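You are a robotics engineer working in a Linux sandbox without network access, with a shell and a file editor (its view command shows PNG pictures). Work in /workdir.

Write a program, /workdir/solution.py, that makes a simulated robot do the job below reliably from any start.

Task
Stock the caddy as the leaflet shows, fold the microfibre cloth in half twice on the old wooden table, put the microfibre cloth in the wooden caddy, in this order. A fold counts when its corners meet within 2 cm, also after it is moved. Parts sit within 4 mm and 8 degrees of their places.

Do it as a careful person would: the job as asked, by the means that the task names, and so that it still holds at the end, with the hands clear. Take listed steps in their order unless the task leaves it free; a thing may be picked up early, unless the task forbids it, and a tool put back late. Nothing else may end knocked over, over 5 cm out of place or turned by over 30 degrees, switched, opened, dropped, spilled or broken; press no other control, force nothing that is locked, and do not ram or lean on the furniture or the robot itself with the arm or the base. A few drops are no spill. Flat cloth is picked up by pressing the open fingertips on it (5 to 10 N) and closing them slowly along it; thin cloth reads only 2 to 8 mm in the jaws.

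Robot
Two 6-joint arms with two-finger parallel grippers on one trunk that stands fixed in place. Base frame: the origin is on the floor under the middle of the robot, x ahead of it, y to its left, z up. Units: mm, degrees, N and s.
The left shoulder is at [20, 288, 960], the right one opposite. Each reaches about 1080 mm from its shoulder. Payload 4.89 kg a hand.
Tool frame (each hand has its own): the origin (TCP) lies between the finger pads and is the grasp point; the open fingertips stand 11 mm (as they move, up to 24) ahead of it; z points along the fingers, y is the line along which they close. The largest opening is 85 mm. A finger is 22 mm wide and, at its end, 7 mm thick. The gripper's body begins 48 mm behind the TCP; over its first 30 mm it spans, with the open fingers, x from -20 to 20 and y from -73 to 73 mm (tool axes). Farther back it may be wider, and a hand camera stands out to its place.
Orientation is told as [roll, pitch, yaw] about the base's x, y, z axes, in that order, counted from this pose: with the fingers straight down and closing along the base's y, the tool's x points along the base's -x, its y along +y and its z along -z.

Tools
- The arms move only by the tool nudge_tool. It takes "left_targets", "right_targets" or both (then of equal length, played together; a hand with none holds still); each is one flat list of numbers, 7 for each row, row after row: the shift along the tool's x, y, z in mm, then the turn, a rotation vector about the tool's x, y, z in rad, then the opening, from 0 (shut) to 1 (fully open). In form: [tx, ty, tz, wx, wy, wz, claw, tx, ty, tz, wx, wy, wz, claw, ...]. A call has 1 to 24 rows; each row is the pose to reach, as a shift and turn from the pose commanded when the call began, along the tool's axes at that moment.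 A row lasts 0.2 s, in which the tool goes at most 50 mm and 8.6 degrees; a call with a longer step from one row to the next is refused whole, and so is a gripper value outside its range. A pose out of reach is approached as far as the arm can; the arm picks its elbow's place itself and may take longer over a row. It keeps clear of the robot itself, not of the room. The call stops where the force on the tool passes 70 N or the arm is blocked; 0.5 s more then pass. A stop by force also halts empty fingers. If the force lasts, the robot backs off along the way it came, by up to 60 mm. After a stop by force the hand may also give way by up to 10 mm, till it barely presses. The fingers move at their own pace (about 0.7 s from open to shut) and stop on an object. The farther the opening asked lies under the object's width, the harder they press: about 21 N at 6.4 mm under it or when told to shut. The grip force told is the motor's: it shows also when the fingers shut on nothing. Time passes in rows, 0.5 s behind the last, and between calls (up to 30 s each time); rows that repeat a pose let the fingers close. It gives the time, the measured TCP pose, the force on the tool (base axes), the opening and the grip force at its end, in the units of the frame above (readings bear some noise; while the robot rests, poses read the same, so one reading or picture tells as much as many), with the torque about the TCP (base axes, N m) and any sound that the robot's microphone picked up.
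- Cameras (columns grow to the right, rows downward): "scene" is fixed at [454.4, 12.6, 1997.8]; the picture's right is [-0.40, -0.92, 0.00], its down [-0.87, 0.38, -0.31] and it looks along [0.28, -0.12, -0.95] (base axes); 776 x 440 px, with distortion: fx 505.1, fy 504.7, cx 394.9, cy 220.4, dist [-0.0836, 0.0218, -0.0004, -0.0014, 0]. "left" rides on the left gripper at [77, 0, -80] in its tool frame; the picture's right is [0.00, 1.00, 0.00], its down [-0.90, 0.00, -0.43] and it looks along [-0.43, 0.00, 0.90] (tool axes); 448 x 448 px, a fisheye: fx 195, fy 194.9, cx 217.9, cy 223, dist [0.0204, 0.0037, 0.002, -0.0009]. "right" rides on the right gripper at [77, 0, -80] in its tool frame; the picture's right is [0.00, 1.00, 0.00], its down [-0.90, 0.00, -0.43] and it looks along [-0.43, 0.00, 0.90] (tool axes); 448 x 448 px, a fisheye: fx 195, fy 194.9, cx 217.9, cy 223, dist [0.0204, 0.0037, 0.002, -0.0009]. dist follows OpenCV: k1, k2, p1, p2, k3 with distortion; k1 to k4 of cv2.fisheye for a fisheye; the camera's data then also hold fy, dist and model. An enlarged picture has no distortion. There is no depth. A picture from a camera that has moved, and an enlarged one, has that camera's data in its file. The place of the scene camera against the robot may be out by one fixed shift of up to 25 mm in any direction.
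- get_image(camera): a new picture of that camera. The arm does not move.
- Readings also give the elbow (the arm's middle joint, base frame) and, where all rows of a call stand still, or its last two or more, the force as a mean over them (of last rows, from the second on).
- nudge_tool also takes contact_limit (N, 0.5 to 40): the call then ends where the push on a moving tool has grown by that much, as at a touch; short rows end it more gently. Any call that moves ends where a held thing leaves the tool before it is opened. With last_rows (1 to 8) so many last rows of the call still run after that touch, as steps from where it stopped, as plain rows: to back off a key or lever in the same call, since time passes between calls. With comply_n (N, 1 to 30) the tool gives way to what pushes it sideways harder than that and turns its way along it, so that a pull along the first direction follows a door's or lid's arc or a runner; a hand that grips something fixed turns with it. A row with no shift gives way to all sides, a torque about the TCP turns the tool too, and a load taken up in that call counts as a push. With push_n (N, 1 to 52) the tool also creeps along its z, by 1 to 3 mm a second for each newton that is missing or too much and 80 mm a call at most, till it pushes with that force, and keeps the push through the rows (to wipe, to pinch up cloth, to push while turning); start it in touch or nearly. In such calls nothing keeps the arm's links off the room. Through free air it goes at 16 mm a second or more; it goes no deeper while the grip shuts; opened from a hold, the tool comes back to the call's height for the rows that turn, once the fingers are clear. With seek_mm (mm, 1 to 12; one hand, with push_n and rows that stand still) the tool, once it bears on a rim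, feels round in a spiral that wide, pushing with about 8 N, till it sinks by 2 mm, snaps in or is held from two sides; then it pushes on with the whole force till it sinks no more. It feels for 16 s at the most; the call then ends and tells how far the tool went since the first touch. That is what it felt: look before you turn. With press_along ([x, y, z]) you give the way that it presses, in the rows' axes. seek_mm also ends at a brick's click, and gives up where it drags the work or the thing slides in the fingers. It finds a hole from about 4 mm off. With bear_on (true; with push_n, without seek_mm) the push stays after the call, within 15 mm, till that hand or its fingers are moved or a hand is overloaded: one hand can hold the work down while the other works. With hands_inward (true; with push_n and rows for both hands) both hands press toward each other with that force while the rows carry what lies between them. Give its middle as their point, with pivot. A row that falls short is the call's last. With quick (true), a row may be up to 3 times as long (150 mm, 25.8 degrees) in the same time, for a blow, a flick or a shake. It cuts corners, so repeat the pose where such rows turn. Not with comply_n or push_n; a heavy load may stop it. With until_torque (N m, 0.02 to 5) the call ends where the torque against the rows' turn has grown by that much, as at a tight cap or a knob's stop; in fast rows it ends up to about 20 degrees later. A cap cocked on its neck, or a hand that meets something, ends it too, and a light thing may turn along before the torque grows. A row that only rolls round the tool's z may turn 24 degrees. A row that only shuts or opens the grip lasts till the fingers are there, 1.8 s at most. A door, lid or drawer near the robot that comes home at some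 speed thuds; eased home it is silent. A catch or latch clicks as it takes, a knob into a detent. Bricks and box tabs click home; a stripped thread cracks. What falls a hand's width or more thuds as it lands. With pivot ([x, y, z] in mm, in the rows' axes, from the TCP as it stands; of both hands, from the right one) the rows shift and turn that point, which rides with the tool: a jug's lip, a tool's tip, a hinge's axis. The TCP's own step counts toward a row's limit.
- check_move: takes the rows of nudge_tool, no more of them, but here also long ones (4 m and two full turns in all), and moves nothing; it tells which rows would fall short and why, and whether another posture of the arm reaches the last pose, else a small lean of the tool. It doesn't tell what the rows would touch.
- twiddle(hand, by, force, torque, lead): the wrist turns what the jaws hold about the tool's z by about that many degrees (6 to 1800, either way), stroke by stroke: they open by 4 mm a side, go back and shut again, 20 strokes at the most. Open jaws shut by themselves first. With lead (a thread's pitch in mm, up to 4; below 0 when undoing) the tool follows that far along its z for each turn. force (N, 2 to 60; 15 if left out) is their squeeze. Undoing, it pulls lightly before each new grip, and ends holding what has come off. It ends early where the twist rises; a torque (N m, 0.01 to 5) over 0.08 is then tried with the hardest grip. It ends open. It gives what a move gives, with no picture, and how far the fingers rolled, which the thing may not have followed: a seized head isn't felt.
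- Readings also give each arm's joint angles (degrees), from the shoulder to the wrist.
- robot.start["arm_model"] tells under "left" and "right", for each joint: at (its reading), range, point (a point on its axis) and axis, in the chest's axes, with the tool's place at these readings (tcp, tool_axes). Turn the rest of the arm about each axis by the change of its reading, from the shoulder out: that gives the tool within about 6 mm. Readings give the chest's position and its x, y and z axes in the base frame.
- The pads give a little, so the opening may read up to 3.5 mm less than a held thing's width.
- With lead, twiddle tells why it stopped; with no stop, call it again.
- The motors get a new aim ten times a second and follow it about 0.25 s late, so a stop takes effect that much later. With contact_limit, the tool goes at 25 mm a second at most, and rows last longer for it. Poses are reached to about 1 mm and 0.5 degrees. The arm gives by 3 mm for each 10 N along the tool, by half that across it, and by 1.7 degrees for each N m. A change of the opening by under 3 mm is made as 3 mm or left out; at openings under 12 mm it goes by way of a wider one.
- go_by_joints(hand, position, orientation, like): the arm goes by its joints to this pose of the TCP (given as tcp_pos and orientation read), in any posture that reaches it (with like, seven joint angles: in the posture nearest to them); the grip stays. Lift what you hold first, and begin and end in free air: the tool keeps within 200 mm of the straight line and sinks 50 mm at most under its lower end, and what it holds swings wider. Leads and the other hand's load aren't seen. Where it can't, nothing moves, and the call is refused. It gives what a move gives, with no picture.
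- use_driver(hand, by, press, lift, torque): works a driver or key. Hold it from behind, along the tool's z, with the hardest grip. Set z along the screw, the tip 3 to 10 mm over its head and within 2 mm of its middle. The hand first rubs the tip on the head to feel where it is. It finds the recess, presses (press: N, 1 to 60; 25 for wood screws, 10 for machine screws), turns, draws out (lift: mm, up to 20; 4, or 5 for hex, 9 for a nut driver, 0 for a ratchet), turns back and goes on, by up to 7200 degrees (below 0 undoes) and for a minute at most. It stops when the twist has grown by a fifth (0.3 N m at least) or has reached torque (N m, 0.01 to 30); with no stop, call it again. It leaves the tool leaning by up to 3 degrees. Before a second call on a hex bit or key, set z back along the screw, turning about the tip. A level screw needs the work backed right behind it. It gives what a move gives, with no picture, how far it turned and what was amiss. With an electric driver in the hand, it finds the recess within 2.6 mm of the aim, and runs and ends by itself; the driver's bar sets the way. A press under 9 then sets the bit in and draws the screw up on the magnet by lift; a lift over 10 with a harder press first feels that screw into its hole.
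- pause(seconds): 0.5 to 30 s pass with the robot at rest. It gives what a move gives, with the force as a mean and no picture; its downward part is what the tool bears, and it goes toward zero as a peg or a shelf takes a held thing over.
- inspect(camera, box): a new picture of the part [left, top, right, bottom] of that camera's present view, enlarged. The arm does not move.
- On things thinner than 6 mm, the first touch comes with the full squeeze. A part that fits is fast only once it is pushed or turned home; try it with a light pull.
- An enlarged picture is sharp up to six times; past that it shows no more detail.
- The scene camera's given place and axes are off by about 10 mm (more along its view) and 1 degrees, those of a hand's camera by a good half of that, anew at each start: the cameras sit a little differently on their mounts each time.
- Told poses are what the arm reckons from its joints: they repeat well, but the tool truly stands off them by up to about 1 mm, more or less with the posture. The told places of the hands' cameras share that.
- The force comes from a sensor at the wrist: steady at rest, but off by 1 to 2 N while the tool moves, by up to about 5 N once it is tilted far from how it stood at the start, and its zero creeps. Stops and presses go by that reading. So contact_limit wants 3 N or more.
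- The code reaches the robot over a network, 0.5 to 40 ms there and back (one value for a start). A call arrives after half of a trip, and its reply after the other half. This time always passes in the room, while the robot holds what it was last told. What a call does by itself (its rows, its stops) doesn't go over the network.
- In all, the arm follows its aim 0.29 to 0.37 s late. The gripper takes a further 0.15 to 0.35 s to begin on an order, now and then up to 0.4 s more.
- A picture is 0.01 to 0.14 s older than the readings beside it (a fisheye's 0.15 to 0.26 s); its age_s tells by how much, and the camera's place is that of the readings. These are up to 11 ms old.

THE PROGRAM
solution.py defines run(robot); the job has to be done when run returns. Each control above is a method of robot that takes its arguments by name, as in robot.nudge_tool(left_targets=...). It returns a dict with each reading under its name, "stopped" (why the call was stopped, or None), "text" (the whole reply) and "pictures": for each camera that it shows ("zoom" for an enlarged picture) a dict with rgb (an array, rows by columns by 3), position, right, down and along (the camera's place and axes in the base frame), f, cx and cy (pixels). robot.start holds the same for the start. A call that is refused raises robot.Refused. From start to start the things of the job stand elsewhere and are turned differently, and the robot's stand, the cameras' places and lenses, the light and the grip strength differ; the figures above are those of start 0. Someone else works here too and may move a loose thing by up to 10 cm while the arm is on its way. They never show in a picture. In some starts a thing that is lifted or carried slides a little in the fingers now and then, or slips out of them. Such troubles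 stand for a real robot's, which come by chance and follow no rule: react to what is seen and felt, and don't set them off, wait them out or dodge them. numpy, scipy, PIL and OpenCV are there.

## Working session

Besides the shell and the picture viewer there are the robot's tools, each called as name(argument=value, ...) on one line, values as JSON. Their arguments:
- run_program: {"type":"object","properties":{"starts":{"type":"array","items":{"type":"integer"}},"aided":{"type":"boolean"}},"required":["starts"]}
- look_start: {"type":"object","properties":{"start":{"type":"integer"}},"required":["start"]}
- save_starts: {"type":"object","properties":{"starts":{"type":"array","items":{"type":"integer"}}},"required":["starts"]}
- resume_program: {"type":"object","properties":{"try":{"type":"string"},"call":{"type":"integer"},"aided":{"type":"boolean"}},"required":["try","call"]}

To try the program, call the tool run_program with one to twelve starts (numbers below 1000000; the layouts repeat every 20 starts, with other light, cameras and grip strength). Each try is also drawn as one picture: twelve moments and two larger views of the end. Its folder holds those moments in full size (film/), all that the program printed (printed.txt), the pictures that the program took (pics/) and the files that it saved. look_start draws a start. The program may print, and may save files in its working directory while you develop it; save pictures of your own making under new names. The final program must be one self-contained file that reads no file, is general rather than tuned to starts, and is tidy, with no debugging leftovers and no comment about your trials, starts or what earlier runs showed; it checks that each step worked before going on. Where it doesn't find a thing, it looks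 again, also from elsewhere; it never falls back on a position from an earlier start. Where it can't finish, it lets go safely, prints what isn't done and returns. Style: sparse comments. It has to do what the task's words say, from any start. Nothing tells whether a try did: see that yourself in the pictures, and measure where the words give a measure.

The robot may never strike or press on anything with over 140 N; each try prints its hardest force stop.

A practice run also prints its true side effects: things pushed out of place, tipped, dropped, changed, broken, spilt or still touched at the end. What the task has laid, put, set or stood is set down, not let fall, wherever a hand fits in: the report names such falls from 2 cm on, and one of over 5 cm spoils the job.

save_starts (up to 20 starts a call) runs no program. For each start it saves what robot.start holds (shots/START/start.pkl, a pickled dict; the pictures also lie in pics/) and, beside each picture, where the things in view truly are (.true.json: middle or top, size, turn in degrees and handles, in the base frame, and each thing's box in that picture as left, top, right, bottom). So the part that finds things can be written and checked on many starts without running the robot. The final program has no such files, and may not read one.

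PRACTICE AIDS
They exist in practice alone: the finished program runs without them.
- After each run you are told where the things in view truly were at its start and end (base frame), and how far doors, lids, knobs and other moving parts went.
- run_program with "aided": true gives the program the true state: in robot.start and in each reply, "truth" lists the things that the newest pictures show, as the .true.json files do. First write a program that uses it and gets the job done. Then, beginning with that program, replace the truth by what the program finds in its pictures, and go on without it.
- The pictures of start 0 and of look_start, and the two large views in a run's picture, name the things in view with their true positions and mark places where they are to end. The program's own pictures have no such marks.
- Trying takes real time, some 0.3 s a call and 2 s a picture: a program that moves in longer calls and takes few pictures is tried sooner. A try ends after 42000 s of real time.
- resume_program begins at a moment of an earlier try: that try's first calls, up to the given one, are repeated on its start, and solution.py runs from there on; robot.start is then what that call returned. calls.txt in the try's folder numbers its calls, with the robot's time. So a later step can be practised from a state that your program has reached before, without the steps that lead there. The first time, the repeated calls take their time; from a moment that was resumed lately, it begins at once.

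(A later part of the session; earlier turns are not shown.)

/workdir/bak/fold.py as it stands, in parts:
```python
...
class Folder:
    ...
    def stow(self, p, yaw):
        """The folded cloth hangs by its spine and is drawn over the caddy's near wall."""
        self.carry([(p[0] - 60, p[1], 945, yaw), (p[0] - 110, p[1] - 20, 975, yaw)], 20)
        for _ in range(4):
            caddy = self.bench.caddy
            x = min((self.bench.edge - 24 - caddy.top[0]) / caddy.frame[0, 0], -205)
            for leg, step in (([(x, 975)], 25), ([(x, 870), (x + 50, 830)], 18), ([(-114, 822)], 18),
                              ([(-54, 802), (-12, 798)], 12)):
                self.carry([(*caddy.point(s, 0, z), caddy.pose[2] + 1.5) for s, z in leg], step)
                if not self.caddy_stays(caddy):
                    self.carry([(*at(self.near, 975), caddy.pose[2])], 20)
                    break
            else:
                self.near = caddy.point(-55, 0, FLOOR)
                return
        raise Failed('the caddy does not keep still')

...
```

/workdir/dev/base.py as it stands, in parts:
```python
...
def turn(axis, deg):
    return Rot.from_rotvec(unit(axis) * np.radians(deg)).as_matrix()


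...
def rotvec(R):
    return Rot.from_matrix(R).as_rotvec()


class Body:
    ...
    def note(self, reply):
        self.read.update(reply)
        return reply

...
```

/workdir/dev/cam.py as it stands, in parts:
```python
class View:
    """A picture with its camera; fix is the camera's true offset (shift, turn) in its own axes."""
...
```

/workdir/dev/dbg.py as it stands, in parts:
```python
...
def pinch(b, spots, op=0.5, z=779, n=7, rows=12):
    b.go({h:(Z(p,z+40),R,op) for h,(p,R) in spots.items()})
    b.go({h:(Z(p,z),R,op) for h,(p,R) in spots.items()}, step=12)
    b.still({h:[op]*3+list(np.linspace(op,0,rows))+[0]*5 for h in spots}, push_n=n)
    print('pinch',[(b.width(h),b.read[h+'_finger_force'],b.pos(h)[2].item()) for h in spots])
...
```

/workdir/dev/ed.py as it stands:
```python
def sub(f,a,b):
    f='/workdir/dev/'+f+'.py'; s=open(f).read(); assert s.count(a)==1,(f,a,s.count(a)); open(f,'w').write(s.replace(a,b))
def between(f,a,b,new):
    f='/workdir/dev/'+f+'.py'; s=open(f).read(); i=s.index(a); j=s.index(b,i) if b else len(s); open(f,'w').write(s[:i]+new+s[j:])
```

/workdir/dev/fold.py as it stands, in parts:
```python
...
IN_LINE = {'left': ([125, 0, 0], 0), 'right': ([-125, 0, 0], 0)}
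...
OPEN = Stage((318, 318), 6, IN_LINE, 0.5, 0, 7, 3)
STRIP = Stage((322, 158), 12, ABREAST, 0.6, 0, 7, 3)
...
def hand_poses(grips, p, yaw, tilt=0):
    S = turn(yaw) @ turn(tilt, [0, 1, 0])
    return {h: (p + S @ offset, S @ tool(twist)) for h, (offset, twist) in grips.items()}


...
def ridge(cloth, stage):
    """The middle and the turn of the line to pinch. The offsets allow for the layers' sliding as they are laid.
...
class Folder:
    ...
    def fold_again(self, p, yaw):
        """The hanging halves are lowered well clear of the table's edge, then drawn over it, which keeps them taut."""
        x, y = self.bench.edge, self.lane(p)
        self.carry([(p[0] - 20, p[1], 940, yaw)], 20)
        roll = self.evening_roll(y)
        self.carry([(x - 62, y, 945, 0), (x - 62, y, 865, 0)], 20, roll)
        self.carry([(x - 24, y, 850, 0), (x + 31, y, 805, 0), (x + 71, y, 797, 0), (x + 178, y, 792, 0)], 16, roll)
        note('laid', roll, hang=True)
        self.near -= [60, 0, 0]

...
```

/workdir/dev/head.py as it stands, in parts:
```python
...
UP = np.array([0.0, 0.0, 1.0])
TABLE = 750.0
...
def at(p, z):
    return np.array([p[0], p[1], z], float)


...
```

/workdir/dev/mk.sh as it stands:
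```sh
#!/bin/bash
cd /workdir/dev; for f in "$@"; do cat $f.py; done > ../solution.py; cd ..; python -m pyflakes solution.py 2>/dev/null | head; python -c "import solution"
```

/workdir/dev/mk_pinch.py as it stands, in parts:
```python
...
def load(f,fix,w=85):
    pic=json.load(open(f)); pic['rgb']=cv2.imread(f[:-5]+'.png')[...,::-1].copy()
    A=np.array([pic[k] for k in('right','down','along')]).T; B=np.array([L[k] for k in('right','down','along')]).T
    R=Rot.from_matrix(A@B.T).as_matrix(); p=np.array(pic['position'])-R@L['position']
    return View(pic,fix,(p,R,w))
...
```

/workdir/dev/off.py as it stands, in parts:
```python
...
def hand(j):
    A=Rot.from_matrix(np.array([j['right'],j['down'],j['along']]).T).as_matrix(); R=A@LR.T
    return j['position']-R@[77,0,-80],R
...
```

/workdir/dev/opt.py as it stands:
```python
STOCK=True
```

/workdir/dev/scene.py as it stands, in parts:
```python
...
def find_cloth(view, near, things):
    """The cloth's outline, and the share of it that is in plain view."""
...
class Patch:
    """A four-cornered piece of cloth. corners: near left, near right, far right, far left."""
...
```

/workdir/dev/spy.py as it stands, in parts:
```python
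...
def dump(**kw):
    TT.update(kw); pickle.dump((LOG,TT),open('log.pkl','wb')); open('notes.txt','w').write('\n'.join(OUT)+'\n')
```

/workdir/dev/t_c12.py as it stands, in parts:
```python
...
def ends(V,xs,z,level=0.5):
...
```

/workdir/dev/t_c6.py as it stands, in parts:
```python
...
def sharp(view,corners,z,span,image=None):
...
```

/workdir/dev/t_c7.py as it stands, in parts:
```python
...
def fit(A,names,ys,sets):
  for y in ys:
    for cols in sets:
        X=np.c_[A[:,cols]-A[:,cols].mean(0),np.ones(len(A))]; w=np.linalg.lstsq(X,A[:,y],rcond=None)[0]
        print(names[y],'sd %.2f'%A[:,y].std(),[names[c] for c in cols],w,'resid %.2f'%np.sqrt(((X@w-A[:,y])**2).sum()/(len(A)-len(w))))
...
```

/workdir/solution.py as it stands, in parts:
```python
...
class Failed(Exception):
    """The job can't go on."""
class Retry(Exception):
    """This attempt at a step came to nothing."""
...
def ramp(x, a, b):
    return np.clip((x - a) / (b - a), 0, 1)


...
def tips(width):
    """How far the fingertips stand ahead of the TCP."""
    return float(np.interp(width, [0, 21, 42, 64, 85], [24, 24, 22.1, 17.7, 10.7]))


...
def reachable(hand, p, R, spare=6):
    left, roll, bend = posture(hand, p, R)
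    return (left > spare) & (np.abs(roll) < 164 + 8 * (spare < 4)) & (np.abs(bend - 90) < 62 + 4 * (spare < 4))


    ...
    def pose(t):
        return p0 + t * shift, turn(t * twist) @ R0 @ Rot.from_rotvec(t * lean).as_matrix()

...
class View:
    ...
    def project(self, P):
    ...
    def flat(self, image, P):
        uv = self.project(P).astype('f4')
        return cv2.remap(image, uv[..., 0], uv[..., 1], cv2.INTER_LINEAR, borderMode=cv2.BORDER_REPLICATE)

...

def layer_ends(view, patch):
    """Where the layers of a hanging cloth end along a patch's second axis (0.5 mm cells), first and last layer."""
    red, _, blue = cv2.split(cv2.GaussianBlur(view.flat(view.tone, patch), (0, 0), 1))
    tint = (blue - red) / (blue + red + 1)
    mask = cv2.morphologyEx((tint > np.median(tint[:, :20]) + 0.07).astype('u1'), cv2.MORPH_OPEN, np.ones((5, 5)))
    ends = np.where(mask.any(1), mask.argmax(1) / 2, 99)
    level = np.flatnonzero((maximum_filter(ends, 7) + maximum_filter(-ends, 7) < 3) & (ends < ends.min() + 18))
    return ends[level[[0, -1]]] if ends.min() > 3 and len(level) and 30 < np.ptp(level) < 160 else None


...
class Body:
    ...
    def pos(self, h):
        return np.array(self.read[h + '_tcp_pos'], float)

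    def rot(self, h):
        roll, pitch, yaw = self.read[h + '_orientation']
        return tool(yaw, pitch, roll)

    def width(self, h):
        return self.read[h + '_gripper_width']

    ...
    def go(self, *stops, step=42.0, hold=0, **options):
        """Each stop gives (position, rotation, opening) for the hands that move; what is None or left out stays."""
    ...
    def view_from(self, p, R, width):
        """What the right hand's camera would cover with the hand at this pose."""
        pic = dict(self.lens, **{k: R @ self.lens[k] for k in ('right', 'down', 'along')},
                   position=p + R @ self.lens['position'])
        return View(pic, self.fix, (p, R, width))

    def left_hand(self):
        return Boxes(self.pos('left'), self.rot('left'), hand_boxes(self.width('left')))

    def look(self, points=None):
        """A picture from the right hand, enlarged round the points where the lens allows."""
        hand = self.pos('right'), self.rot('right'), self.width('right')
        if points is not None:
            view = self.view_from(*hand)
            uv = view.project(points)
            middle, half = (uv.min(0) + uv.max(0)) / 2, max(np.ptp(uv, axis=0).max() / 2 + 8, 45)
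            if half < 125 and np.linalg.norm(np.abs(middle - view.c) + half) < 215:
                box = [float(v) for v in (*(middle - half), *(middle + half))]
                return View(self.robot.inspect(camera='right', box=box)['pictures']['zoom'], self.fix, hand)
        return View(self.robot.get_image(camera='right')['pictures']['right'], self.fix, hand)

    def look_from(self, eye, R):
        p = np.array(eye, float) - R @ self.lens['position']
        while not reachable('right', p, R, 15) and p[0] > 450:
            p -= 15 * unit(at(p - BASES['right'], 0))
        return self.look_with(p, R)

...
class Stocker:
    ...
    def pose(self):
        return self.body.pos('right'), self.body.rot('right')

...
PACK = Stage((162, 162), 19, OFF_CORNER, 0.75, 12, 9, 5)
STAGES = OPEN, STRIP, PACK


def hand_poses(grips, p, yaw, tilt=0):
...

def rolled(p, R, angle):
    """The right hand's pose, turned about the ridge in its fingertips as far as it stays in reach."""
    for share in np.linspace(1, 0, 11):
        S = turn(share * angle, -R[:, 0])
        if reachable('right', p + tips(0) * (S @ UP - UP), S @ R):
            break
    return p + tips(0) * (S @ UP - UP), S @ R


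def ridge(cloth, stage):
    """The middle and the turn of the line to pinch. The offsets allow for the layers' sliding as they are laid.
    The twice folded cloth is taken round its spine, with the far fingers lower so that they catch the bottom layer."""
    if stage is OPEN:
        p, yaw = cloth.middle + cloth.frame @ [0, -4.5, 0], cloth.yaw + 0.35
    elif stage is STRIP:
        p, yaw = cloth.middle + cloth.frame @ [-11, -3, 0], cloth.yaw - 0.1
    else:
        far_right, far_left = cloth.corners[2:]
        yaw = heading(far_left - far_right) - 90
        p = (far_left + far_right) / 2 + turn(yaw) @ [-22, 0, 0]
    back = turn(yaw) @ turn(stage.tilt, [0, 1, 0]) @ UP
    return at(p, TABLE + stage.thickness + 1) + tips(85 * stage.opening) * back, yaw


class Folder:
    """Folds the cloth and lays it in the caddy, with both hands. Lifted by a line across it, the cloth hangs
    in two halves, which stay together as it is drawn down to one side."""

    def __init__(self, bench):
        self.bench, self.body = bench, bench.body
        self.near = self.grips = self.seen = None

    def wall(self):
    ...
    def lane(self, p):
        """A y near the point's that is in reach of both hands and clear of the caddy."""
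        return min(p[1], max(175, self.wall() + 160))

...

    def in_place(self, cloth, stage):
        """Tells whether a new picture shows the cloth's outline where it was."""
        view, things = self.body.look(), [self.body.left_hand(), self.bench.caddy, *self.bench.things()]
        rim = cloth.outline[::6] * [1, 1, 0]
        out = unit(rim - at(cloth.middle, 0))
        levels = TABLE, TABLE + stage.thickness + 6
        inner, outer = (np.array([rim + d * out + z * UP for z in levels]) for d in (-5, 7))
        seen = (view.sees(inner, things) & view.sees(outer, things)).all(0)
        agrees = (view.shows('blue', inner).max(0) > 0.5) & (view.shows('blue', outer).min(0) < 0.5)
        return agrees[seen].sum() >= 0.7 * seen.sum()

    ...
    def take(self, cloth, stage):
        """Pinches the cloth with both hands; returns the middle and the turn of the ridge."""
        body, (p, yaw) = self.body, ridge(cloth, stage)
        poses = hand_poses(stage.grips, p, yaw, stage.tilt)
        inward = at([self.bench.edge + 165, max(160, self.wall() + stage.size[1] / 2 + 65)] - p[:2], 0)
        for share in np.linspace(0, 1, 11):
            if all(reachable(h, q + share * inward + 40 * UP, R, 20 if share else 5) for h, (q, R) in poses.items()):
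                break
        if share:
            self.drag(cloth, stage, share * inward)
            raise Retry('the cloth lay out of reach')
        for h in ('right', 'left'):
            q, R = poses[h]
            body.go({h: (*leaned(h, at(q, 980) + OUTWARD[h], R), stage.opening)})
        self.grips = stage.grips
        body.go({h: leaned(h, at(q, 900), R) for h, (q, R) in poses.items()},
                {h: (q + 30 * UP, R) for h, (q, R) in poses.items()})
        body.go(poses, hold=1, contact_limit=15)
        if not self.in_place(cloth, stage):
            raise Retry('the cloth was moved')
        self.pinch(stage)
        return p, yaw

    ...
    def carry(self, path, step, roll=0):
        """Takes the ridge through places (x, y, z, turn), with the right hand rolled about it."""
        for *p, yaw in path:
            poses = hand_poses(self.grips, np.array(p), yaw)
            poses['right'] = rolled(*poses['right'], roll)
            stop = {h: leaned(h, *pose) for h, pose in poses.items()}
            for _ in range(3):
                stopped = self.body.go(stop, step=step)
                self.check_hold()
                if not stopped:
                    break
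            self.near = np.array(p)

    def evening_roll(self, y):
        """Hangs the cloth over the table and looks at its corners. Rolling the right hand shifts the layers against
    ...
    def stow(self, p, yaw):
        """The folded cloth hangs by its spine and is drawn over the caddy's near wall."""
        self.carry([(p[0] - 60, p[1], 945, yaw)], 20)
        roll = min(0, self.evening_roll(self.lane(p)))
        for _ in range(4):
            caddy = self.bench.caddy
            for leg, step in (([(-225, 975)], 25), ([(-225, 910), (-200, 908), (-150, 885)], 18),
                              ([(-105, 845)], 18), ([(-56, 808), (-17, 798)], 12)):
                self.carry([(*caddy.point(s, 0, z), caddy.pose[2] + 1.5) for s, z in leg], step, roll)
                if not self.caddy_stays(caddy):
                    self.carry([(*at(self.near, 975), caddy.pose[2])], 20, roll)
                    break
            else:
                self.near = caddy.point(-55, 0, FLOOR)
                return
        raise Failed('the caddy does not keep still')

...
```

View /workdir/pics/m.png

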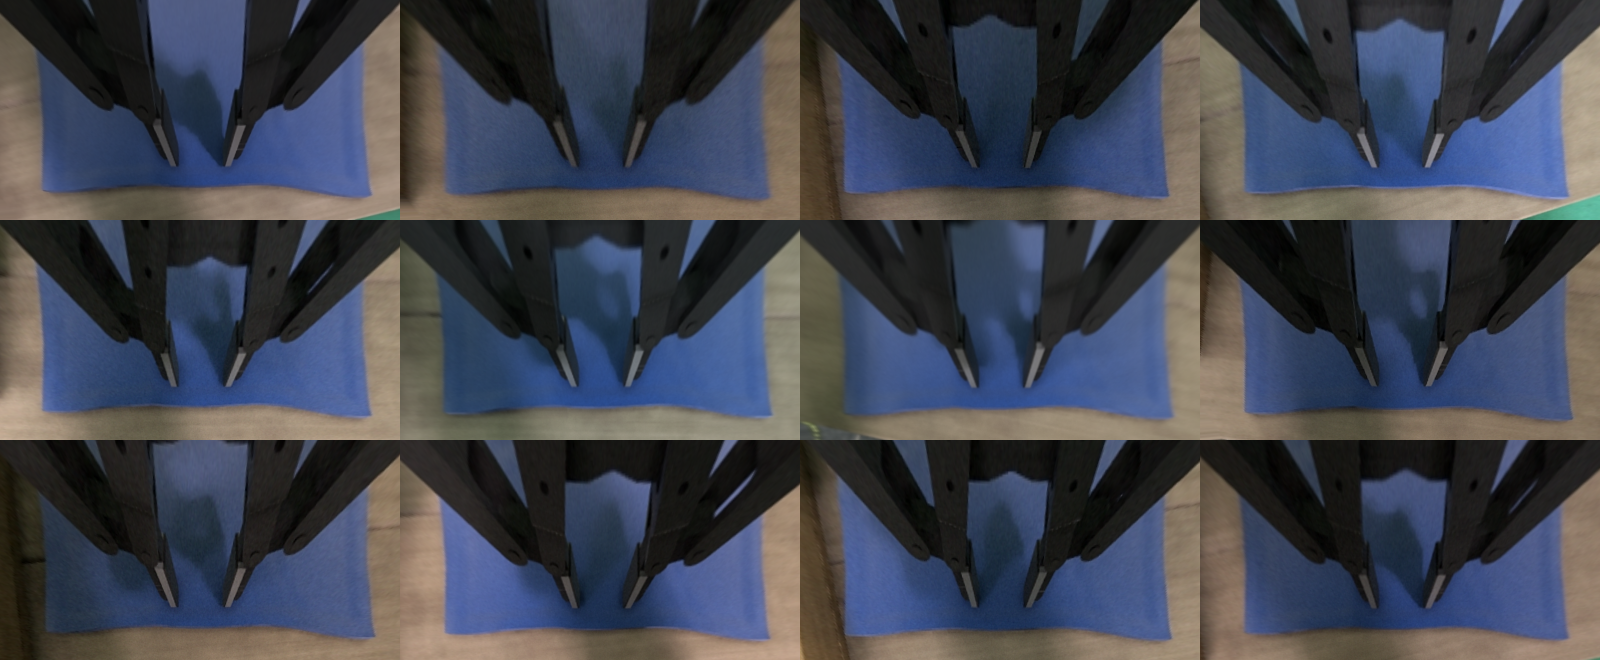

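```bash
cd /workdir && cat > dev/t_c13.py <<'E'
exec(open('/workdir/dev/t_c12.py').read().split("rows=[];ims")[0])
rows=[]
for f in sorted(sum((glob.glob(f'/workdir/runs/{r}_start*/log.pkl') for r in ('027','037','038','043','048','052')),[])):
    try: LOG,TT=pickle.load(open(f,'rb'))
    except Exception: continue
    def own(e):
        t=[t for t in e['truth'] or [] if 'cloth' in t['name']]
        return np.array(t[0]['own_corners'],float) if t else None
    low=[e for e in LOG if e['p'][2]<800 and e['left'][0][2]<800 and own(e) is not None]
    if len(low)<2 or cdist(own(low[0]),own(low[0])).max()<400 or not 300<cdist(own(low[1]),own(low[1])).max()<360: continue
    e=low[0]; c=(own(e)-e['p'])@e['R']; l,r=ends(View(e['pic'],TT['fix'],(e['p'],e['R'],40)),np.arange(-20,20,2),756); s=own(low[1])
    if not rows: print(c,s)
    near=c[:,0]>-100; plus=c[:,1]>0
    rows.append([(l+r)/2,l,r,c[near,1].mean(),c[~near,1].mean(),(s[near&~plus]-s[near&plus])[0,1],(s[~near&~plus]-s[~near&plus])[0,1],(s[near&~plus]-s[near&plus])[0,2],(s[~plus]-s[plus])[:,0].mean()])
A=np.array(rows); print(len(A),A.mean(0),A.std(0),sep='\n')
fit(A,'m1 l r tn tf dN dF dz shear'.split(),(3,4),([0],[1,2]))
fit(A,'m1 l r tn tf dN dF dz shear'.split(),(5,6,8),([0],[3,4],[0,3,4]))
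E
python dev/t_c13.py
```

```text
[[  40.91  168.11   25.44]
 [  33.84 -154.61   25.85]
 [-288.89 -155.61   23.72]
 [-282.7   168.23   25.31]] [[536. 107. 753.]
 [545. 109. 759.]
 [866. 111. 760.]
 [857. 106. 753.]]
30
[   4.44  165.16 -156.28    5.92    4.38    2.17    1.83    5.97    7.67]
[0.68 1.44 1.6  1.14 1.59 2.35 4.37 0.18 2.29]
tn sd 1.14 ['m1'] [0.3  5.92] resid 1.16
tn sd 1.14 ['l', 'r'] [0.2  0.12 5.92] resid 1.17
tf sd 1.59 ['m1'] [0.98 4.38] resid 1.50
tf sd 1.59 ['l', 'r'] [0.38 0.56 4.38] resid 1.50
dN sd 2.35 ['m1'] [1.08 2.17] resid 2.32
dN sd 2.35 ['tn', 'tf'] [1.23 0.33 2.17] resid 1.77
dN sd 2.35 ['m1', 'tn', 'tf'] [0.46 1.22 0.25 2.17] resid 1.78
dF sd 4.37 ['m1'] [-2.33  1.83] resid 4.22
dF sd 4.37 ['tn', 'tf'] [1.21 0.17 1.83] resid 4.33
dF sd 4.37 ['m1', 'tn', 'tf'] [-3.48  1.29  0.77  1.83] resid 3.76
shear sd 2.29 ['m1'] [-1.77  7.67] resid 2.02
shear sd 2.29 ['tn', 'tf'] [-0.37  0.06  7.67] resid 2.38
shear sd 2.29 ['m1', 'tn', 'tf'] [-2.09 -0.32  0.42  7.67] resid 1.99
```

```bash
cd /workdir && cat > dev/t_c14.py <<'E'
__name__='x'
exec(open('/workdir/dev/t_c12.py').read())
exec('def sharp'+open('/workdir/dev/t_c6.py').read().split('def sharp')[1].split('for span')[0])
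B=[]
for d in D:
    if len(d['low'])!=3 or len(d['ends'])!=2: continue
    O=load(d['low'][0][0],d['fix']); V=load(d['low'][0][1],d['fix'])
    c=Patch(find_cloth(O,at(O.eye,TABLE),[])[0]); p,yaw=ridge(c,OPEN); q,R=hand_poses(IN_LINE,p,yaw)['right']
    k=(c.corners-p)@turn(yaw); k2=(sharp(O,c.corners,756,50)-p)@turn(yaw)
    B.append([((V.hand[0]-q)@R)[1],*np.degrees(rotvec(R.T@V.hand[1])),k[:2,1].mean(),k[2:,1].mean(),k2[:2,1].mean(),k2[2:,1].mean()])
B=np.array(B); print(B.mean(0),B.std(0),sep='\n'); print(np.sort(A[:,0]))
C=np.c_[A[:,:14],B]; nm=names+'dy rx ry rz on of sn sf'.split(); pickle.dump((C,nm),open('/workdir/dev/c14.pkl','wb'))
fit(C,nm,(0,),([14],[15],[17],[18],[20],[14,15,20]))
fit(C,nm,(11,13),([0],[14],[15],[20,21],[0,14,15,20,21]))
E
python dev/t_c14.py; cat runs/082_start759/pics/003_right.json
```

```text
[-0.58 -0.06 -0.06  0.02  5.47  3.53  5.6   4.57]
[0.95 0.15 0.16 0.19 0.   0.   0.31 0.3 ]
[2.9  3.12 3.13 3.38 3.41 3.49 3.56 3.6  3.74 3.86 4.01 4.06 4.08 4.1  4.29 4.45 4.5  4.67 4.7  4.74 4.79 4.89 5.01 5.1  5.15 5.2  5.22 5.41 5.53 5.55 5.72 5.88 5.94
 6.04 6.1  6.11 6.18 6.22 6.28 6.41 6.81 6.89 7.35 7.48]
m1 sd 1.19 ['dy'] [-1.1   4.98] resid 0.58
m1 sd 1.19 ['rx'] [-0.91  4.98] resid 1.21
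m1 sd 1.19 ['rz'] [-1.43  4.98] resid 1.18
m1 sd 1.19 ['on'] [85.63  4.98] resid 1.18
m1 sd 1.19 ['sn'] [1.02 4.98] resid 1.18
m1 sd 1.19 ['dy', 'rx', 'sn'] [-1.09  0.41  0.72  4.98] resid 0.54
y01 sd 3.27 ['m1'] [-1.83  2.12] resid 2.50
y01 sd 3.27 ['dy'] [2.42 2.12] resid 2.37
y01 sd 3.27 ['rx'] [0.36 2.12] resid 3.35
y01 sd 3.27 ['sn', 'sf'] [-1.88  2.52  2.12] resid 3.23
y01 sd 3.27 ['m1', 'dy', 'rx', 'sn', 'sf'] [-0.26  2.12 -2.5  -1.17  0.75  2.12] resid 2.40
y32 sd 5.07 ['m1'] [-2.4   4.41] resid 4.29
y32 sd 5.07 ['dy'] [3.28 4.41] resid 4.09
y32 sd 5.07 ['rx'] [-0.85  4.41] resid 5.19
y32 sd 5.07 ['sn', 'sf'] [-0.07 -0.37  4.41] resid 5.25
y32 sd 5.07 ['m1', 'dy', 'rx', 'sn', 'sf'] [-0.17  3.5  -4.68  0.82 -3.15  4.41] resid 4.10
{"position": [689.8, -250.0, 1169.5], "right": [-0.0001, 1.0, -0.0012], "down": [0.9026, 0.0006, 0.4306], "along": [0.4306, -0.001, -0.9026], "f": 195.0, "cx": 217.9, "cy": 223.0, "fy": 194.9, "dist": [0.0204, 0.0037, 0.002, -0.0009], "model": "fisheye", "age_s": 0.178}
```

```bash
cd /workdir && cat > dev/t_c15.py <<'E'
exec(open('/workdir/dev/t_c12.py').read().split("rows=[];ims")[0])
for st,i in ((OPEN,0),(STRIP,1)):
  B=[]
  for d in D:
    if len(d['low'])!=3 or len(d['ends'])!=2: continue
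    O=load(d['low'][i][0],d['fix']); V=load(d['low'][i][1],d['fix']); r=[]
    for sh in (0,.5):
        c=Patch(find_cloth(O,at(O.eye,TABLE)+sh,[])[0]); p,yaw=ridge(c,st); q,R=hand_poses(st.grips,p,yaw)['right']; r+=list((V.hand[0]-q)@turn(yaw))
    B.append(r+[yaw,*p[:2],d['s']])
  B=np.array(B); print(B.mean(0),B.std(0),(B[:,:3]-B[:,3:6]).std(0),sep='\n')
  if i==0: print(B[np.argsort(B[:,1])][[0,1,2,3,4,5,-6,-5,-4,-3,-2,-1]])
E
python dev/t_c15.py; grep -n "" runs/082_start759/calls.txt | sed -n '128,140p' | cut -c1-260
```

```text
[ -0.76  -0.58  -0.28  -0.8   -0.6   -0.28   2.95 698.71 183.84 717.41]
[ 0.75  0.95  0.33  0.76  0.96  0.33  8.16 42.9  56.8  34.64]
[0.18 0.24 0.  ]
[[ -1.59  -2.33  -0.87  -1.69  -2.04  -0.87   1.38 664.63 180.5  693.  ]
 [ -1.14  -2.27  -0.47  -1.    -2.38  -0.47   5.83 753.5  246.67 681.  ]
 [ -1.4   -2.17   0.19  -1.38  -2.14   0.19  -0.13 659.67 172.73 751.  ]
 [ -0.4   -2.08  -0.63  -0.59  -2.11  -0.63  -6.71 715.59 292.84 748.  ]
 [ -2.16  -1.81   0.49  -2.13  -1.32   0.49  -0.42 747.04 219.79 677.  ]
 [  0.28  -1.79  -0.01   0.17  -1.99  -0.01  -0.76 659.71 170.57 756.  ]
 [  0.52   0.61  -0.27   0.7    0.64  -0.27   0.54 674.74 222.68 685.  ]
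 [ -0.34   0.69  -0.06  -0.49   0.55  -0.06   3.39 725.54 146.92 758.  ]
 [ -0.64   0.75  -0.66  -1.1    0.96  -0.66  13.37 663.09 203.44 684.  ]
 [ -1.01   1.12  -0.11  -0.91   0.97  -0.11   1.54 663.6  183.47 753.  ]
 [ -1.31   1.18   0.1   -1.4    1.59   0.1  -11.81 742.85 258.92 759.  ]
 [ -0.34   1.27  -0.14  -0.22   0.84  -0.14  -7.13 696.75 124.75 740.  ]]
[  0.51  -0.93  -0.25   0.57  -0.92  -0.25  -0.5  675.7  189.68 717.41]
[ 0.9   1.    0.37  0.9   1.02  0.37  0.41 37.95  8.17 34.64]
[0.18 0.16 0.  ]
128:128 317.4 s nudge_tool
129:129 317.5 s get_image
130:130 317.6 s inspect
131:131 321.8 s nudge_tool
132:132 321.8 s get_image
133:133 322.8 s inspect
134:134 324.7 s nudge_tool
135:135 326.7 s nudge_tool
136:136 329.7 s nudge_tool
137:137 332.2 s nudge_tool
138:138 333.7 s nudge_tool
139:139 336.7 s nudge_tool
140:140 336.8 s get_image
```

```bash
cd /workdir && cat > dev/t_c16.py <<'E'
exec(open('/workdir/dev/t_c12.py').read().split("rows=[];ims")[0])
rows=[]
for f in sorted(sum((glob.glob(f'/workdir/runs/{r}_start*/log.pkl') for r in ('043','048','052')),[])):
    try: LOG,TT=pickle.load(open(f,'rb'))
    except Exception: continue
    l=[l for l in open(f[:-7]+'notes.txt') if ' cloth ' in l]
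    e=[e for e in LOG if e['p'][2]<800 and e['left'][0][2]<800][0]
    l=[x for x in l if int(x.split()[0])<e['n']][-1]; v=list(map(float,re.findall(r'-?\d+\.\d*',l))); mid,yaw=np.array(v[1:4]),v[4]
    rows.append([*((e['p']-mid)@turn(yaw))[:2],*((e['left'][0]-mid)@turn(yaw))[:2],*((e['pic']['position']-e['p'])@e['R']),*TT['fix'][:3]])
A=np.array(rows); print(A[:8],A.std(0))
for s in range(4):
    st=pickle.load(open(f'/workdir/shots/{s}/start.pkl','rb')); print(Body(type('R',(),{'start':st})).lens['position'])
E
python dev/t_c16.py
```

```text
[[-124.84   -5.71  124.32   -2.78   75.8     0.27  -80.57    1.24    1.55   -4.6 ]
 [-125.21   -5.16  124.54   -3.28   76.12   -1.02  -80.47   -1.06    3.85   -6.41]
 [-125.     -5.    124.95   -3.32   78.19    0.28  -80.54   -3.95    3.73   -9.81]
 [-124.74   -5.25  125.29   -4.11   76.07    0.32  -80.6    -2.75    2.8   -12.11]
 [-125.26   -5.53  125.58   -2.79   76.44   -1.15  -80.53   -5.49    2.22    0.48]
 [-124.72   -5.55  125.4    -3.71   77.69   -0.22  -80.43    1.02   -2.09   -0.89]] [0.21 0.25 0.46 0.47 0.9  0.62 0.06 2.48 2.   4.49]
[ 76.04   0.61 -80.77]
[ 76.7   -1.54 -80.7 ]
[ 75.84  -0.2  -80.37]
[ 77.1   -1.13 -80.5 ]
```

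```bash
cd /workdir && cat > dev/t_c17.py <<'E'
exec(open('/workdir/dev/t_c12.py').read().split("rows=[];ims")[0])
for f in sorted(sum((glob.glob(f'/workdir/runs/{r}_start*/log.pkl') for r in ('043','048','052','080')),[]))[:10]:
    try: LOG,TT=pickle.load(open(f,'rb'))
    except Exception: continue
    X=np.vstack([np.c_[e['R'],np.eye(3)] for e in LOG]); y=np.concatenate([e['pic']['position']-e['p']-e['R']@[77,0,-80] for e in LOG])
    w=np.linalg.lstsq(X,y,rcond=None)[0]; r=(X@w-y).reshape(-1,3)
    l=[l for l in open(f[:-7]+'notes.txt') if 'survey' in l][0]; v=list(map(float,re.findall(r'-?\d+\.\d*',l)))
    t=[t for t in LOG[1]['truth'] if t['name']=='wooden caddy' and 'centre' in t][0]
    print(len(LOG),'tool',w[:3],'base',w[3:],'res',r.std(0),'caddy err',np.array(v[6:8])-t['centre'][:2])
E
python dev/t_c17.py
```

```text
67 tool [-0.06  0.07  0.34] base [1.06 0.13 0.8 ] res [0.16 0.15 0.18] caddy err [ 0.8 -0.2]
67 tool [-0.1   0.    0.19] base [ 0.39 -1.18  0.77] res [0.17 0.15 0.13] caddy err [ 1.  -0.3]
67 tool [-0.11 -0.02  0.09] base [-1.32 -0.12  0.63] res [0.16 0.14 0.18] caddy err [-0.6 -0.2]
67 tool [-0.02  0.15  0.08] base [ 0.92 -0.09  0.47] res [0.16 0.19 0.15] caddy err [ 0.7 -0.2]
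67 tool [-0.06 -0.04  0.18] base [ 0.13 -1.09  0.69] res [0.18 0.15 0.13] caddy err [ 0.8 -0.7]
67 tool [-0.01  0.02  0.15] base [-0.75 -0.47  0.57] res [0.14 0.15 0.14] caddy err [-1.  -0.5]
101 tool [-0.09  0.02  0.05] base [0.47 1.06 0.59] res [0.17 0.17 0.16] caddy err [1.6 1.8]
193 tool [-0.07 -0.02  0.12] base [0.82 0.23 0.48] res [0.16 0.16 0.16] caddy err [1.2 1. ]
173 tool [-0.09  0.04 -0.04] base [0.75 0.93 0.53] res [0.17 0.16 0.15] caddy err [1.3 1.5]
129 tool [-0.09  0.04  0.07] base [ 0.7  -0.68  0.49] res [0.15 0.15 0.16] caddy err [1.1 1. ]
```

```bash
cd /workdir
cat > dev/t_c18.py <<'E'
exec(open('/workdir/dev/t_c12.py').read().split("rows=[];ims")[0])
M=[]
for f in sorted(sum((glob.glob(f'/workdir/runs/{r}_start*/log.pkl') for r in ('043','048','052','079','080')),[])):
    try: LOG,TT=pickle.load(open(f,'rb'))
    except Exception: continue
    X=np.vstack([np.c_[e['R'],np.eye(3)] for e in LOG]); y=np.concatenate([e['pic']['position']-e['p']-e['R']@[77,0,-80] for e in LOG])
    w=np.linalg.lstsq(X,y,rcond=None)[0]; r=(X@w-y).reshape(-1,3)
    l=[l for l in open(f[:-7]+'notes.txt') if 'survey' in l][0]; v=list(map(float,re.findall(r'-?\d+\.\d*',l)))
    t=[t for t in LOG[1]['truth'] if t['name']=='wooden caddy' and 'centre' in t][0]
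    M.append([*w[3:5],*(np.array(v[6:8])-t['centre'][:2]),np.abs(r).max()])
M=np.array(M); print(len(M),M.std(0),'err-b',(M[:,2:4]-M[:,:2]).mean(0),(M[:,2:4]-M[:,:2]).std(0),np.sort(M[:,4])[-6:])
E
python dev/t_c18.py; grep -n "lens\|\.look(\|robot\.\|'position'" dev/{see,items,scene,body,bench,stock,fold,main}.py | cut -c1-170; cat dev/main.py dev/ed.py
```

```text
14 [0.73 0.74 0.89 1.08 0.04] err-b [0.36 0.36] [0.45 0.64] [0.5  0.5  0.5  0.52 0.53 0.57]
dev/see.py:35:        self.eye = np.asarray(self.pic['position'], float) + self.told.apply(fix[:3])
dev/body.py:11:        self.read = dict(robot.start)
dev/body.py:14:        pic, p, R = robot.start['pictures']['right'], self.pos('right'), self.rot('right')
dev/body.py:15:        self.lens = dict(pic, **{k: R.T @ pic[k] for k in ('right', 'down', 'along')},
dev/body.py:16:                         position=R.T @ (pic['position'] - p))
dev/body.py:30:        reply = self.robot.nudge_tool(**args)
dev/body.py:71:        pic = dict(self.lens, **{k: R @ self.lens[k] for k in ('right', 'down', 'along')},
dev/body.py:72:                   position=p + R @ self.lens['position'])
dev/body.py:79:        """A picture from the right hand, enlarged round the points where the lens allows."""
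dev/body.py:87:                return View(self.robot.inspect(camera='right', box=box)['pictures']['zoom'], self.fix, hand)
dev/body.py:88:        return View(self.robot.get_image(camera='right')['pictures']['right'], self.fix, hand)
dev/body.py:91:        p = np.array(eye, float) - R @ self.lens['position']
dev/body.py:103:        return self.look()
dev/stock.py:163:        bench, view = self.bench, self.body.look()
dev/stock.py:234:        view = self.body.look(np.vstack([thing.cloud(), thing.foot - 55 * thing.axis]))
dev/stock.py:242:        view = self.body.look()
dev/stock.py:280:            view = body.look()
dev/fold.py:67:            view = body.look_with(*leaned('right', target + 415 * UP - R @ body.lens['position'], R, target))
dev/fold.py:83:        view, things = self.body.look(), [self.body.left_hand(), self.bench.caddy, *self.bench.things()]
dev/fold.py:167:        self.body.robot.pause(seconds=0.5)
dev/fold.py:169:        ends = layer_ends(self.body.look(patch[::20, ::20].reshape(-1, 3)), patch)
dev/fold.py:211:        self.bench.follow_caddy(self.body.look(), [self.body.left_hand(), hanging])
dev/main.py:17:            with suppress(robot.Refused):


def run(robot):
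    bench = Bench(Body(robot))
    stocker, folder = Stocker(bench), Folder(bench)
    steps = [('finding the things', bench.survey),
             *((f'putting the {kind.name} in its hole', partial(stocker.stock, kind)) for kind in KINDS),
             ('checking the stocked caddy', stocker.check),
             ('the first fold', partial(folder.bring_to, 1)),
             ('the second fold', partial(folder.bring_to, 2)),
             ('putting the cloth in the caddy', partial(folder.bring_to, 3))]
    for i, (name, step) in enumerate(steps):
        try:
            step()
        except Exception as error:
            print(f'Stopped at {name}: {error}. Not done:', ', '.join(name for name, _ in steps[i:]))
            with suppress(robot.Refused):
                folder.set_down()
                stocker.set_down()
            return
    print('Done: the caddy is stocked, and the cloth lies in it, folded twice.')
def sub(f,a,b):
    f='/workdir/dev/'+f+'.py'; s=open(f).read(); assert s.count(a)==1,(f,a,s.count(a)); open(f,'w').write(s.replace(a,b))
def between(f,a,b,new):
    f='/workdir/dev/'+f+'.py'; s=open(f).read(); i=s.index(a); j=s.index(b,i) if b else len(s); open(f,'w').write(s[:i]+new+s[j:])
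```

```bash
cd /workdir && cat > dev/t_c19.py <<'E'
__name__='x'
exec(open('/workdir/dev/t_c12.py').read())
B=[];K=[]
for d in D:
    if len(d['low'])!=3 or len(d['ends'])!=2: continue
    r=[]
    for i,st in enumerate((OPEN,STRIP)):
        O=load(d['low'][i][0],d['fix']); V=load(d['low'][i][1],d['fix'])
        c=Patch(find_cloth(O,at(O.eye,TABLE),[])[0]); p,yaw=ridge(c,st); q,R=hand_poses(st.grips,p,yaw)['right']
        r.append((V.eye-V.told.apply(d['fix'][:3])-V.hand[1]@[77,0,-80]-q)[:2])
    B.append([*np.mean(r,0),*np.subtract(*r)]); K.append(d['k'])
B=np.array(B); K=np.array(K); print(B.mean(0),B.std(0))
C=np.c_[A[:,:14],B[:,:2]]; nm=names+['bx','by']; pickle.dump((C,nm,K),open('/workdir/dev/c14.pkl','wb'))
fit(C,nm,(0,2),([14,15],))
fit(C,nm,(6,8),([14,15],[14,15,2],[14,15,2,4,5]))
fit(C,nm,(7,11,13),([14,15],[14,15,4,5]))
E
python dev/t_c19.py
```

```text
[0.05 0.03 0.28 0.01] [0.77 0.94 0.59 0.57]
m1 sd 1.19 ['bx', 'by'] [-0.19 -1.08  4.98] resid 0.62
m2 sd 1.33 ['bx', 'by'] [-1.2   0.01  9.28] resid 0.98
X sd 3.94 ['bx', 'by'] [1.28 0.36 0.71] resid 3.93
X sd 3.94 ['bx', 'by', 'm2'] [-1.69  0.39 -2.48  0.71] resid 3.13
X sd 3.94 ['bx', 'by', 'm2', 'r1', 'r2'] [-1.33  1.47 -2.84 -0.14 -0.13  0.71] resid 2.33
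x02 sd 3.31 ['bx', 'by'] [ -0.99  -0.21 -12.06] resid 3.33
x02 sd 3.31 ['bx', 'by', 'm2'] [  1.35  -0.23   1.95 -12.06] resid 2.75
x02 sd 3.31 ['bx', 'by', 'm2', 'r1', 'r2'] [  1.03  -1.2    2.27   0.13   0.11 -12.06] resid 2.02
Y sd 2.51 ['bx', 'by'] [-0.76 -1.    0.91] resid 2.32
Y sd 2.51 ['bx', 'by', 'r1', 'r2'] [-0.54 -0.55  0.07 -0.24  0.91] resid 1.60
y01 sd 3.27 ['bx', 'by'] [0.31 2.65 2.12] resid 2.18
y01 sd 3.27 ['bx', 'by', 'r1', 'r2'] [-0.08  2.15  0.09  0.02  2.12] resid 1.88
y32 sd 5.07 ['bx', 'by'] [0.98 3.59 4.41] resid 3.82
y32 sd 5.07 ['bx', 'by', 'r1', 'r2'] [0.66 3.14 0.04 0.08 4.41] resid 3.82
```

```bash
cd /workdir && cat > dev/t_c20.py <<'E'
exec(open('/workdir/dev/t_c7.py').read().split("if __name__")[0])
C,nm,K=pickle.load(open('/workdir/dev/c14.pkl','rb'))
D=[d for d in pickle.load(open('/workdir/dev/pinch.pkl','rb')) if len(d['low'])==3 and len(d['ends'])==2]
E=np.array([d['ends']+[d['roll']] for d in D]); ok=~np.isnan(E).any(1); C=np.c_[C,E][ok]; nm=nm+['e1','e2','troll']
print(ok.sum(),C[:,-3:].mean(0),C[:,-3:].std(0))
C=np.c_[C,C[:,7]+.2*C[:,5],C[:,7]+.2*C[:,5]+.2*C[:,4]]; nm+=['Yno2','Yno12']
fit(C,nm,(19,),([17],[16],[16,17])); fit(C,nm,(20,),([16],)); fit(C,nm,(16,17),([14,15],[14,15,2],)); fit(C,nm,(17,),([16],))
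o=np.argsort(C[:,17]); print(C[o][:,[17,5,7,19]].T.round(0).astype(int))
E
python dev/t_c20.py; cat dev/e20.py | head -50
```

```text
44 [ 4.33  3.91 -6.96] [3.59 3.34 7.55]
Yno2 sd 1.76 ['e2'] [-0.22 -0.46] resid 1.63
Yno2 sd 1.76 ['e1'] [ 0.15 -0.46] resid 1.72
Yno2 sd 1.76 ['e1', 'e2'] [ 0.21 -0.28 -0.46] resid 1.46
Yno12 sd 3.51 ['e1'] [ 0.85 -0.93] resid 1.75
e1 sd 3.59 ['bx', 'by'] [0.98 1.34 4.33] resid 3.38
e1 sd 3.59 ['bx', 'by', 'm2'] [ 0.22  1.34 -0.64  4.33] resid 3.37
e2 sd 3.34 ['bx', 'by'] [0.99 1.53 3.91] resid 3.01
e2 sd 3.34 ['bx', 'by', 'm2'] [ 0.95  1.53 -0.03  3.91] resid 3.05
e2 sd 3.34 ['e1'] [0.24 3.91] resid 3.31
[[ -6  -4  -1   0   0   1   1   2   2   2   2   2   2   2   2   2   3   3   4   4   4   4   4   4   4   4   4   5   5   5   5   5   6   6   6   6   7   8   8   8   9
   10  10  10]
 [-25 -25 -24 -20 -18 -16 -16 -14 -14 -14 -12 -12 -12 -10 -10 -10  -8  -8  -6  -6  -6  -4  -2  -2  -2  -2  -2   0   0   0   0   0   0   0   0   0   0   0   0   0   0
    0   0   0]
 [  7   7   3   2   5   3   1   5   1   2   1   1   0   2   0   3   3   1   2   2   1   2   1   0   4  -2   0  -2   1   0   0   2  -1   0   1   0   1  -1  -1  -3  -3
   -4  -4  -4]
 [  2   2  -2  -2   1   0  -2   2  -2  -1  -1  -1  -2   0  -2   1   1   0   1   1   0   1   0  -1   4  -2   0  -2   1   0   0   2  -1   0   1   0   1  -1  -1  -3  -3
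   -4  -4  -4]]
def tilted(f,p,yaw,tilts):
    out={}
    for h,(q,R) in hand_poses(f.grips,np.array(p,float),yaw).items():
        S=turn(tilts[h],turn(yaw)@[0,1,0]); tip=q+24*R[:,2]
        out[h]=leaned(h,tip+S@(q-tip),S@R)
    return out
def zoom_corner(f,tag):
    body=f.body; c=body.pos('right')+[0,-31,-150]
    TAG[0]=tag; body.look(c+grid([-45,45],[-30,30],[0]).reshape(-1,3)); TAG[0]=''
def run(robot):
    try:
        f,body,_,_=setup(robot); f.grips=OFF_CORNER; body.claw={h:0 for h in HANDS}
        a,b=body.pos('left'),body.pos('right'); p=b+(a-b)*50/112; yaw=heading(a-b)-90
        x,y=f.bench.edge,p[1]
        for tl,tr in ((0,0),(0,-20),(0,-38),(-25,-25),(20,-20),(0,0)):
            T=dict(left=tl,right=tr); go=lambda pts,step:[body.go(tilted(f,q,0,T),step=step) for q in pts]
            q=body.pos('right'); f.carry([(q[0]-60,y,945,0)],20); go([(x-24,y,945)],20); body.robot.pause(seconds=1)
            zoom_corner(f,f'hang {tl} {tr}'); trace(body,f'hang{tl},{tr}',False)
            go([(x-24,y,850),(x+31,y,805),(x+71,y,797),(x+178,y,792)],16); trace(body,'laid',False)
    except Exception: print(traceback.format_exc()[-600:])
    dump()
```

```bash
cd /workdir && for m in body fold scene; do cp dev/$m.py bak/${m}_081.py; done; cat > /tmp/e.py <<'E'
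exec(open('/workdir/dev/ed.py').read())
between('body','    def look(self','    def look_from','''    def look(self, points=None):
        """A picture from the right hand, enlarged round the points where the lens allows. The camera's place is
        reckoned from the hand's, so that seeing and moving share one frame."""
        view = self.view_from(self.pos('right'), self.rot('right'), self.width('right'))
        pic = None
        if points is not None:
            uv = view.project(points)
            middle, half = (uv.min(0) + uv.max(0)) / 2, max(np.ptp(uv, axis=0).max() / 2 + 8, 45)
            if half < 125 and np.linalg.norm(np.abs(middle - view.c) + half) < 215:
                box = [float(v) for v in (*(middle - half), *(middle + half))]
                pic = self.robot.inspect(camera='right', box=box)['pictures']['zoom']
        pic = pic or self.robot.get_image(camera='right')['pictures']['right']
        return View(dict(pic, position=view.pic['position']), self.fix, view.hand)

''')
between('scene','def layer_ends','    mask = cv2.morphologyEx((tint','''def blueness(view, patch):
    red, _, blue = cv2.split(cv2.GaussianBlur(view.flat(view.tone, patch), (0, 0), 1))
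    return (blue - red) / (blue + red + 1)


def cloth_reach(view, line, along):
    """How far the cloth reaches from a line of points on it, between 135 and 190 mm."""
    tint = blueness(view, line + np.arange(135, 190, 0.5)[:, None, None] * along)
    cloth, table = np.median(tint[:15]), np.median(tint[-15:])
    return 135 + np.median(ramp((tint - table) / max(cloth - table, 0.01), 0.25, 0.75).sum(0)) / 2


def layer_ends(view, patch):
    """Where the layers of a hanging cloth end along a patch's second axis (0.5 mm cells), first and last layer."""
    tint = blueness(view, patch)
''')
sub('fold','[0, -4.5, 0], cloth.yaw + 0.35','[0, -5.3, 0], cloth.yaw + 0.25')
sub('fold','''    def in_place(self, cloth, stage):
        """Tells whether a new picture shows the cloth's outline where it was."""
        view, things = self.body.look(), [self.body.left_hand(), self.bench.caddy, *self.bench.things()]''','''    def in_place(self, view, cloth, stage):
        """Tells whether a picture shows the cloth's outline where it was."""
        things = [self.body.left_hand(), self.bench.caddy, *self.bench.things()]''')
sub('fold','''        if not self.in_place(cloth, stage):
            raise Retry('the cloth was moved')
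''','''        view = body.look()
        if not self.in_place(view, cloth, stage):
            raise Retry('the cloth was moved')
        if stage is STRIP:
            p = centred(view, p, yaw)
            body.go(*(hand_poses(stage.grips, p + dz * UP, yaw) for dz in (6, 6, 0)), hold=1, contact_limit=15)
''')
sub('fold','''class Folder:''','''def centred(view, p, yaw):
    """The middle of the ridge across the strip, set right by a close picture of the strip's two ends."""
    frame = turn(yaw)
    line = at(p, TABLE + STRIP.thickness) + np.outer(np.arange(-64, -30, 2), frame[:, 1])
    far, near = (cloth_reach(view, line, s * frame[:, 0]) for s in (1, -1))
    note('reach', (far - near) / 2, far + near)
    return p + np.clip(0.7 * (far - near - 19), -7, 7) * frame[:, 0] if abs(far + near - STRIP.size[0]) < 13 else p


class Folder:''')
sub('fold','''def rolled(p, R, angle):
    """The right hand's pose, turned''','''def rolled(hand, p, R, angle):
    """A hand's pose, turned''')
sub('fold',"if reachable('right', p + tips(0)","if reachable(hand, p + tips(0)")
sub('fold',"poses['right'] = rolled(*poses['right'], roll)","poses = {h: rolled(h, *pose, SHARE[h] * roll) for h, pose in poses.items()}")
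sub('fold',"STAGES = OPEN, STRIP, PACK\n","STAGES = OPEN, STRIP, PACK\nSHARE = {'left': 0, 'right': 1}\n")
sub('fold','''        self.carry([(p[0] - 60, p[1], 945, yaw)], 20)
        roll = min(0, self.evening_roll(self.lane(p)))
''','''        self.carry([(p[0] - 60, p[1], 945, yaw), (self.bench.edge + 100, self.lane(p), 975, 0)], 20)
''')
sub('fold',"for s, z in leg], step, roll)","for s, z in leg], step)")
sub('fold',"caddy.pose[2])], 20, roll)","caddy.pose[2])], 20)")
sub('fold',"""FLOOR)
                note('laid', roll, hang=True)""","""FLOOR)
                note('laid', 0, hang=True)""")
E
python /tmp/e.py; cat > dev/e31.py <<'E'
def fold_again(self,p,yaw):
    x, y = self.bench.edge, self.lane(p)
    for a,b,roll in ((0,0,0),(1,0,20),(1,0,-20),(0,1,20),(0,1,-20),(0,0,0)):
        self.carry([(p[0] - 20, p[1], 940, yaw)], 20)
        if not roll: self.evening_roll(y)
        else: self.carry([(x + 100, y, 975, 0)], 20)
        SHARE.update(left=a,right=b)
        self.carry([(x - 62, y, 945, 0), (x - 62, y, 865, 0)], 20, roll)
        self.carry([(x - 24, y, 850, 0), (x + 31, y, 805, 0), (x + 71, y, 797, 0), (x + 178, y, 792, 0)], 16, roll)
        note('laid', a*roll,b*roll, hang=True)
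    raise Failed('end of test')
Folder.fold_again=fold_again
E
echo "STOCK=False" > dev/opt.py; dev/mk.sh head geo see items scene body bench stock fold main spy opt e12 e31; python -c "import solution"
```

```text
(no output)
```

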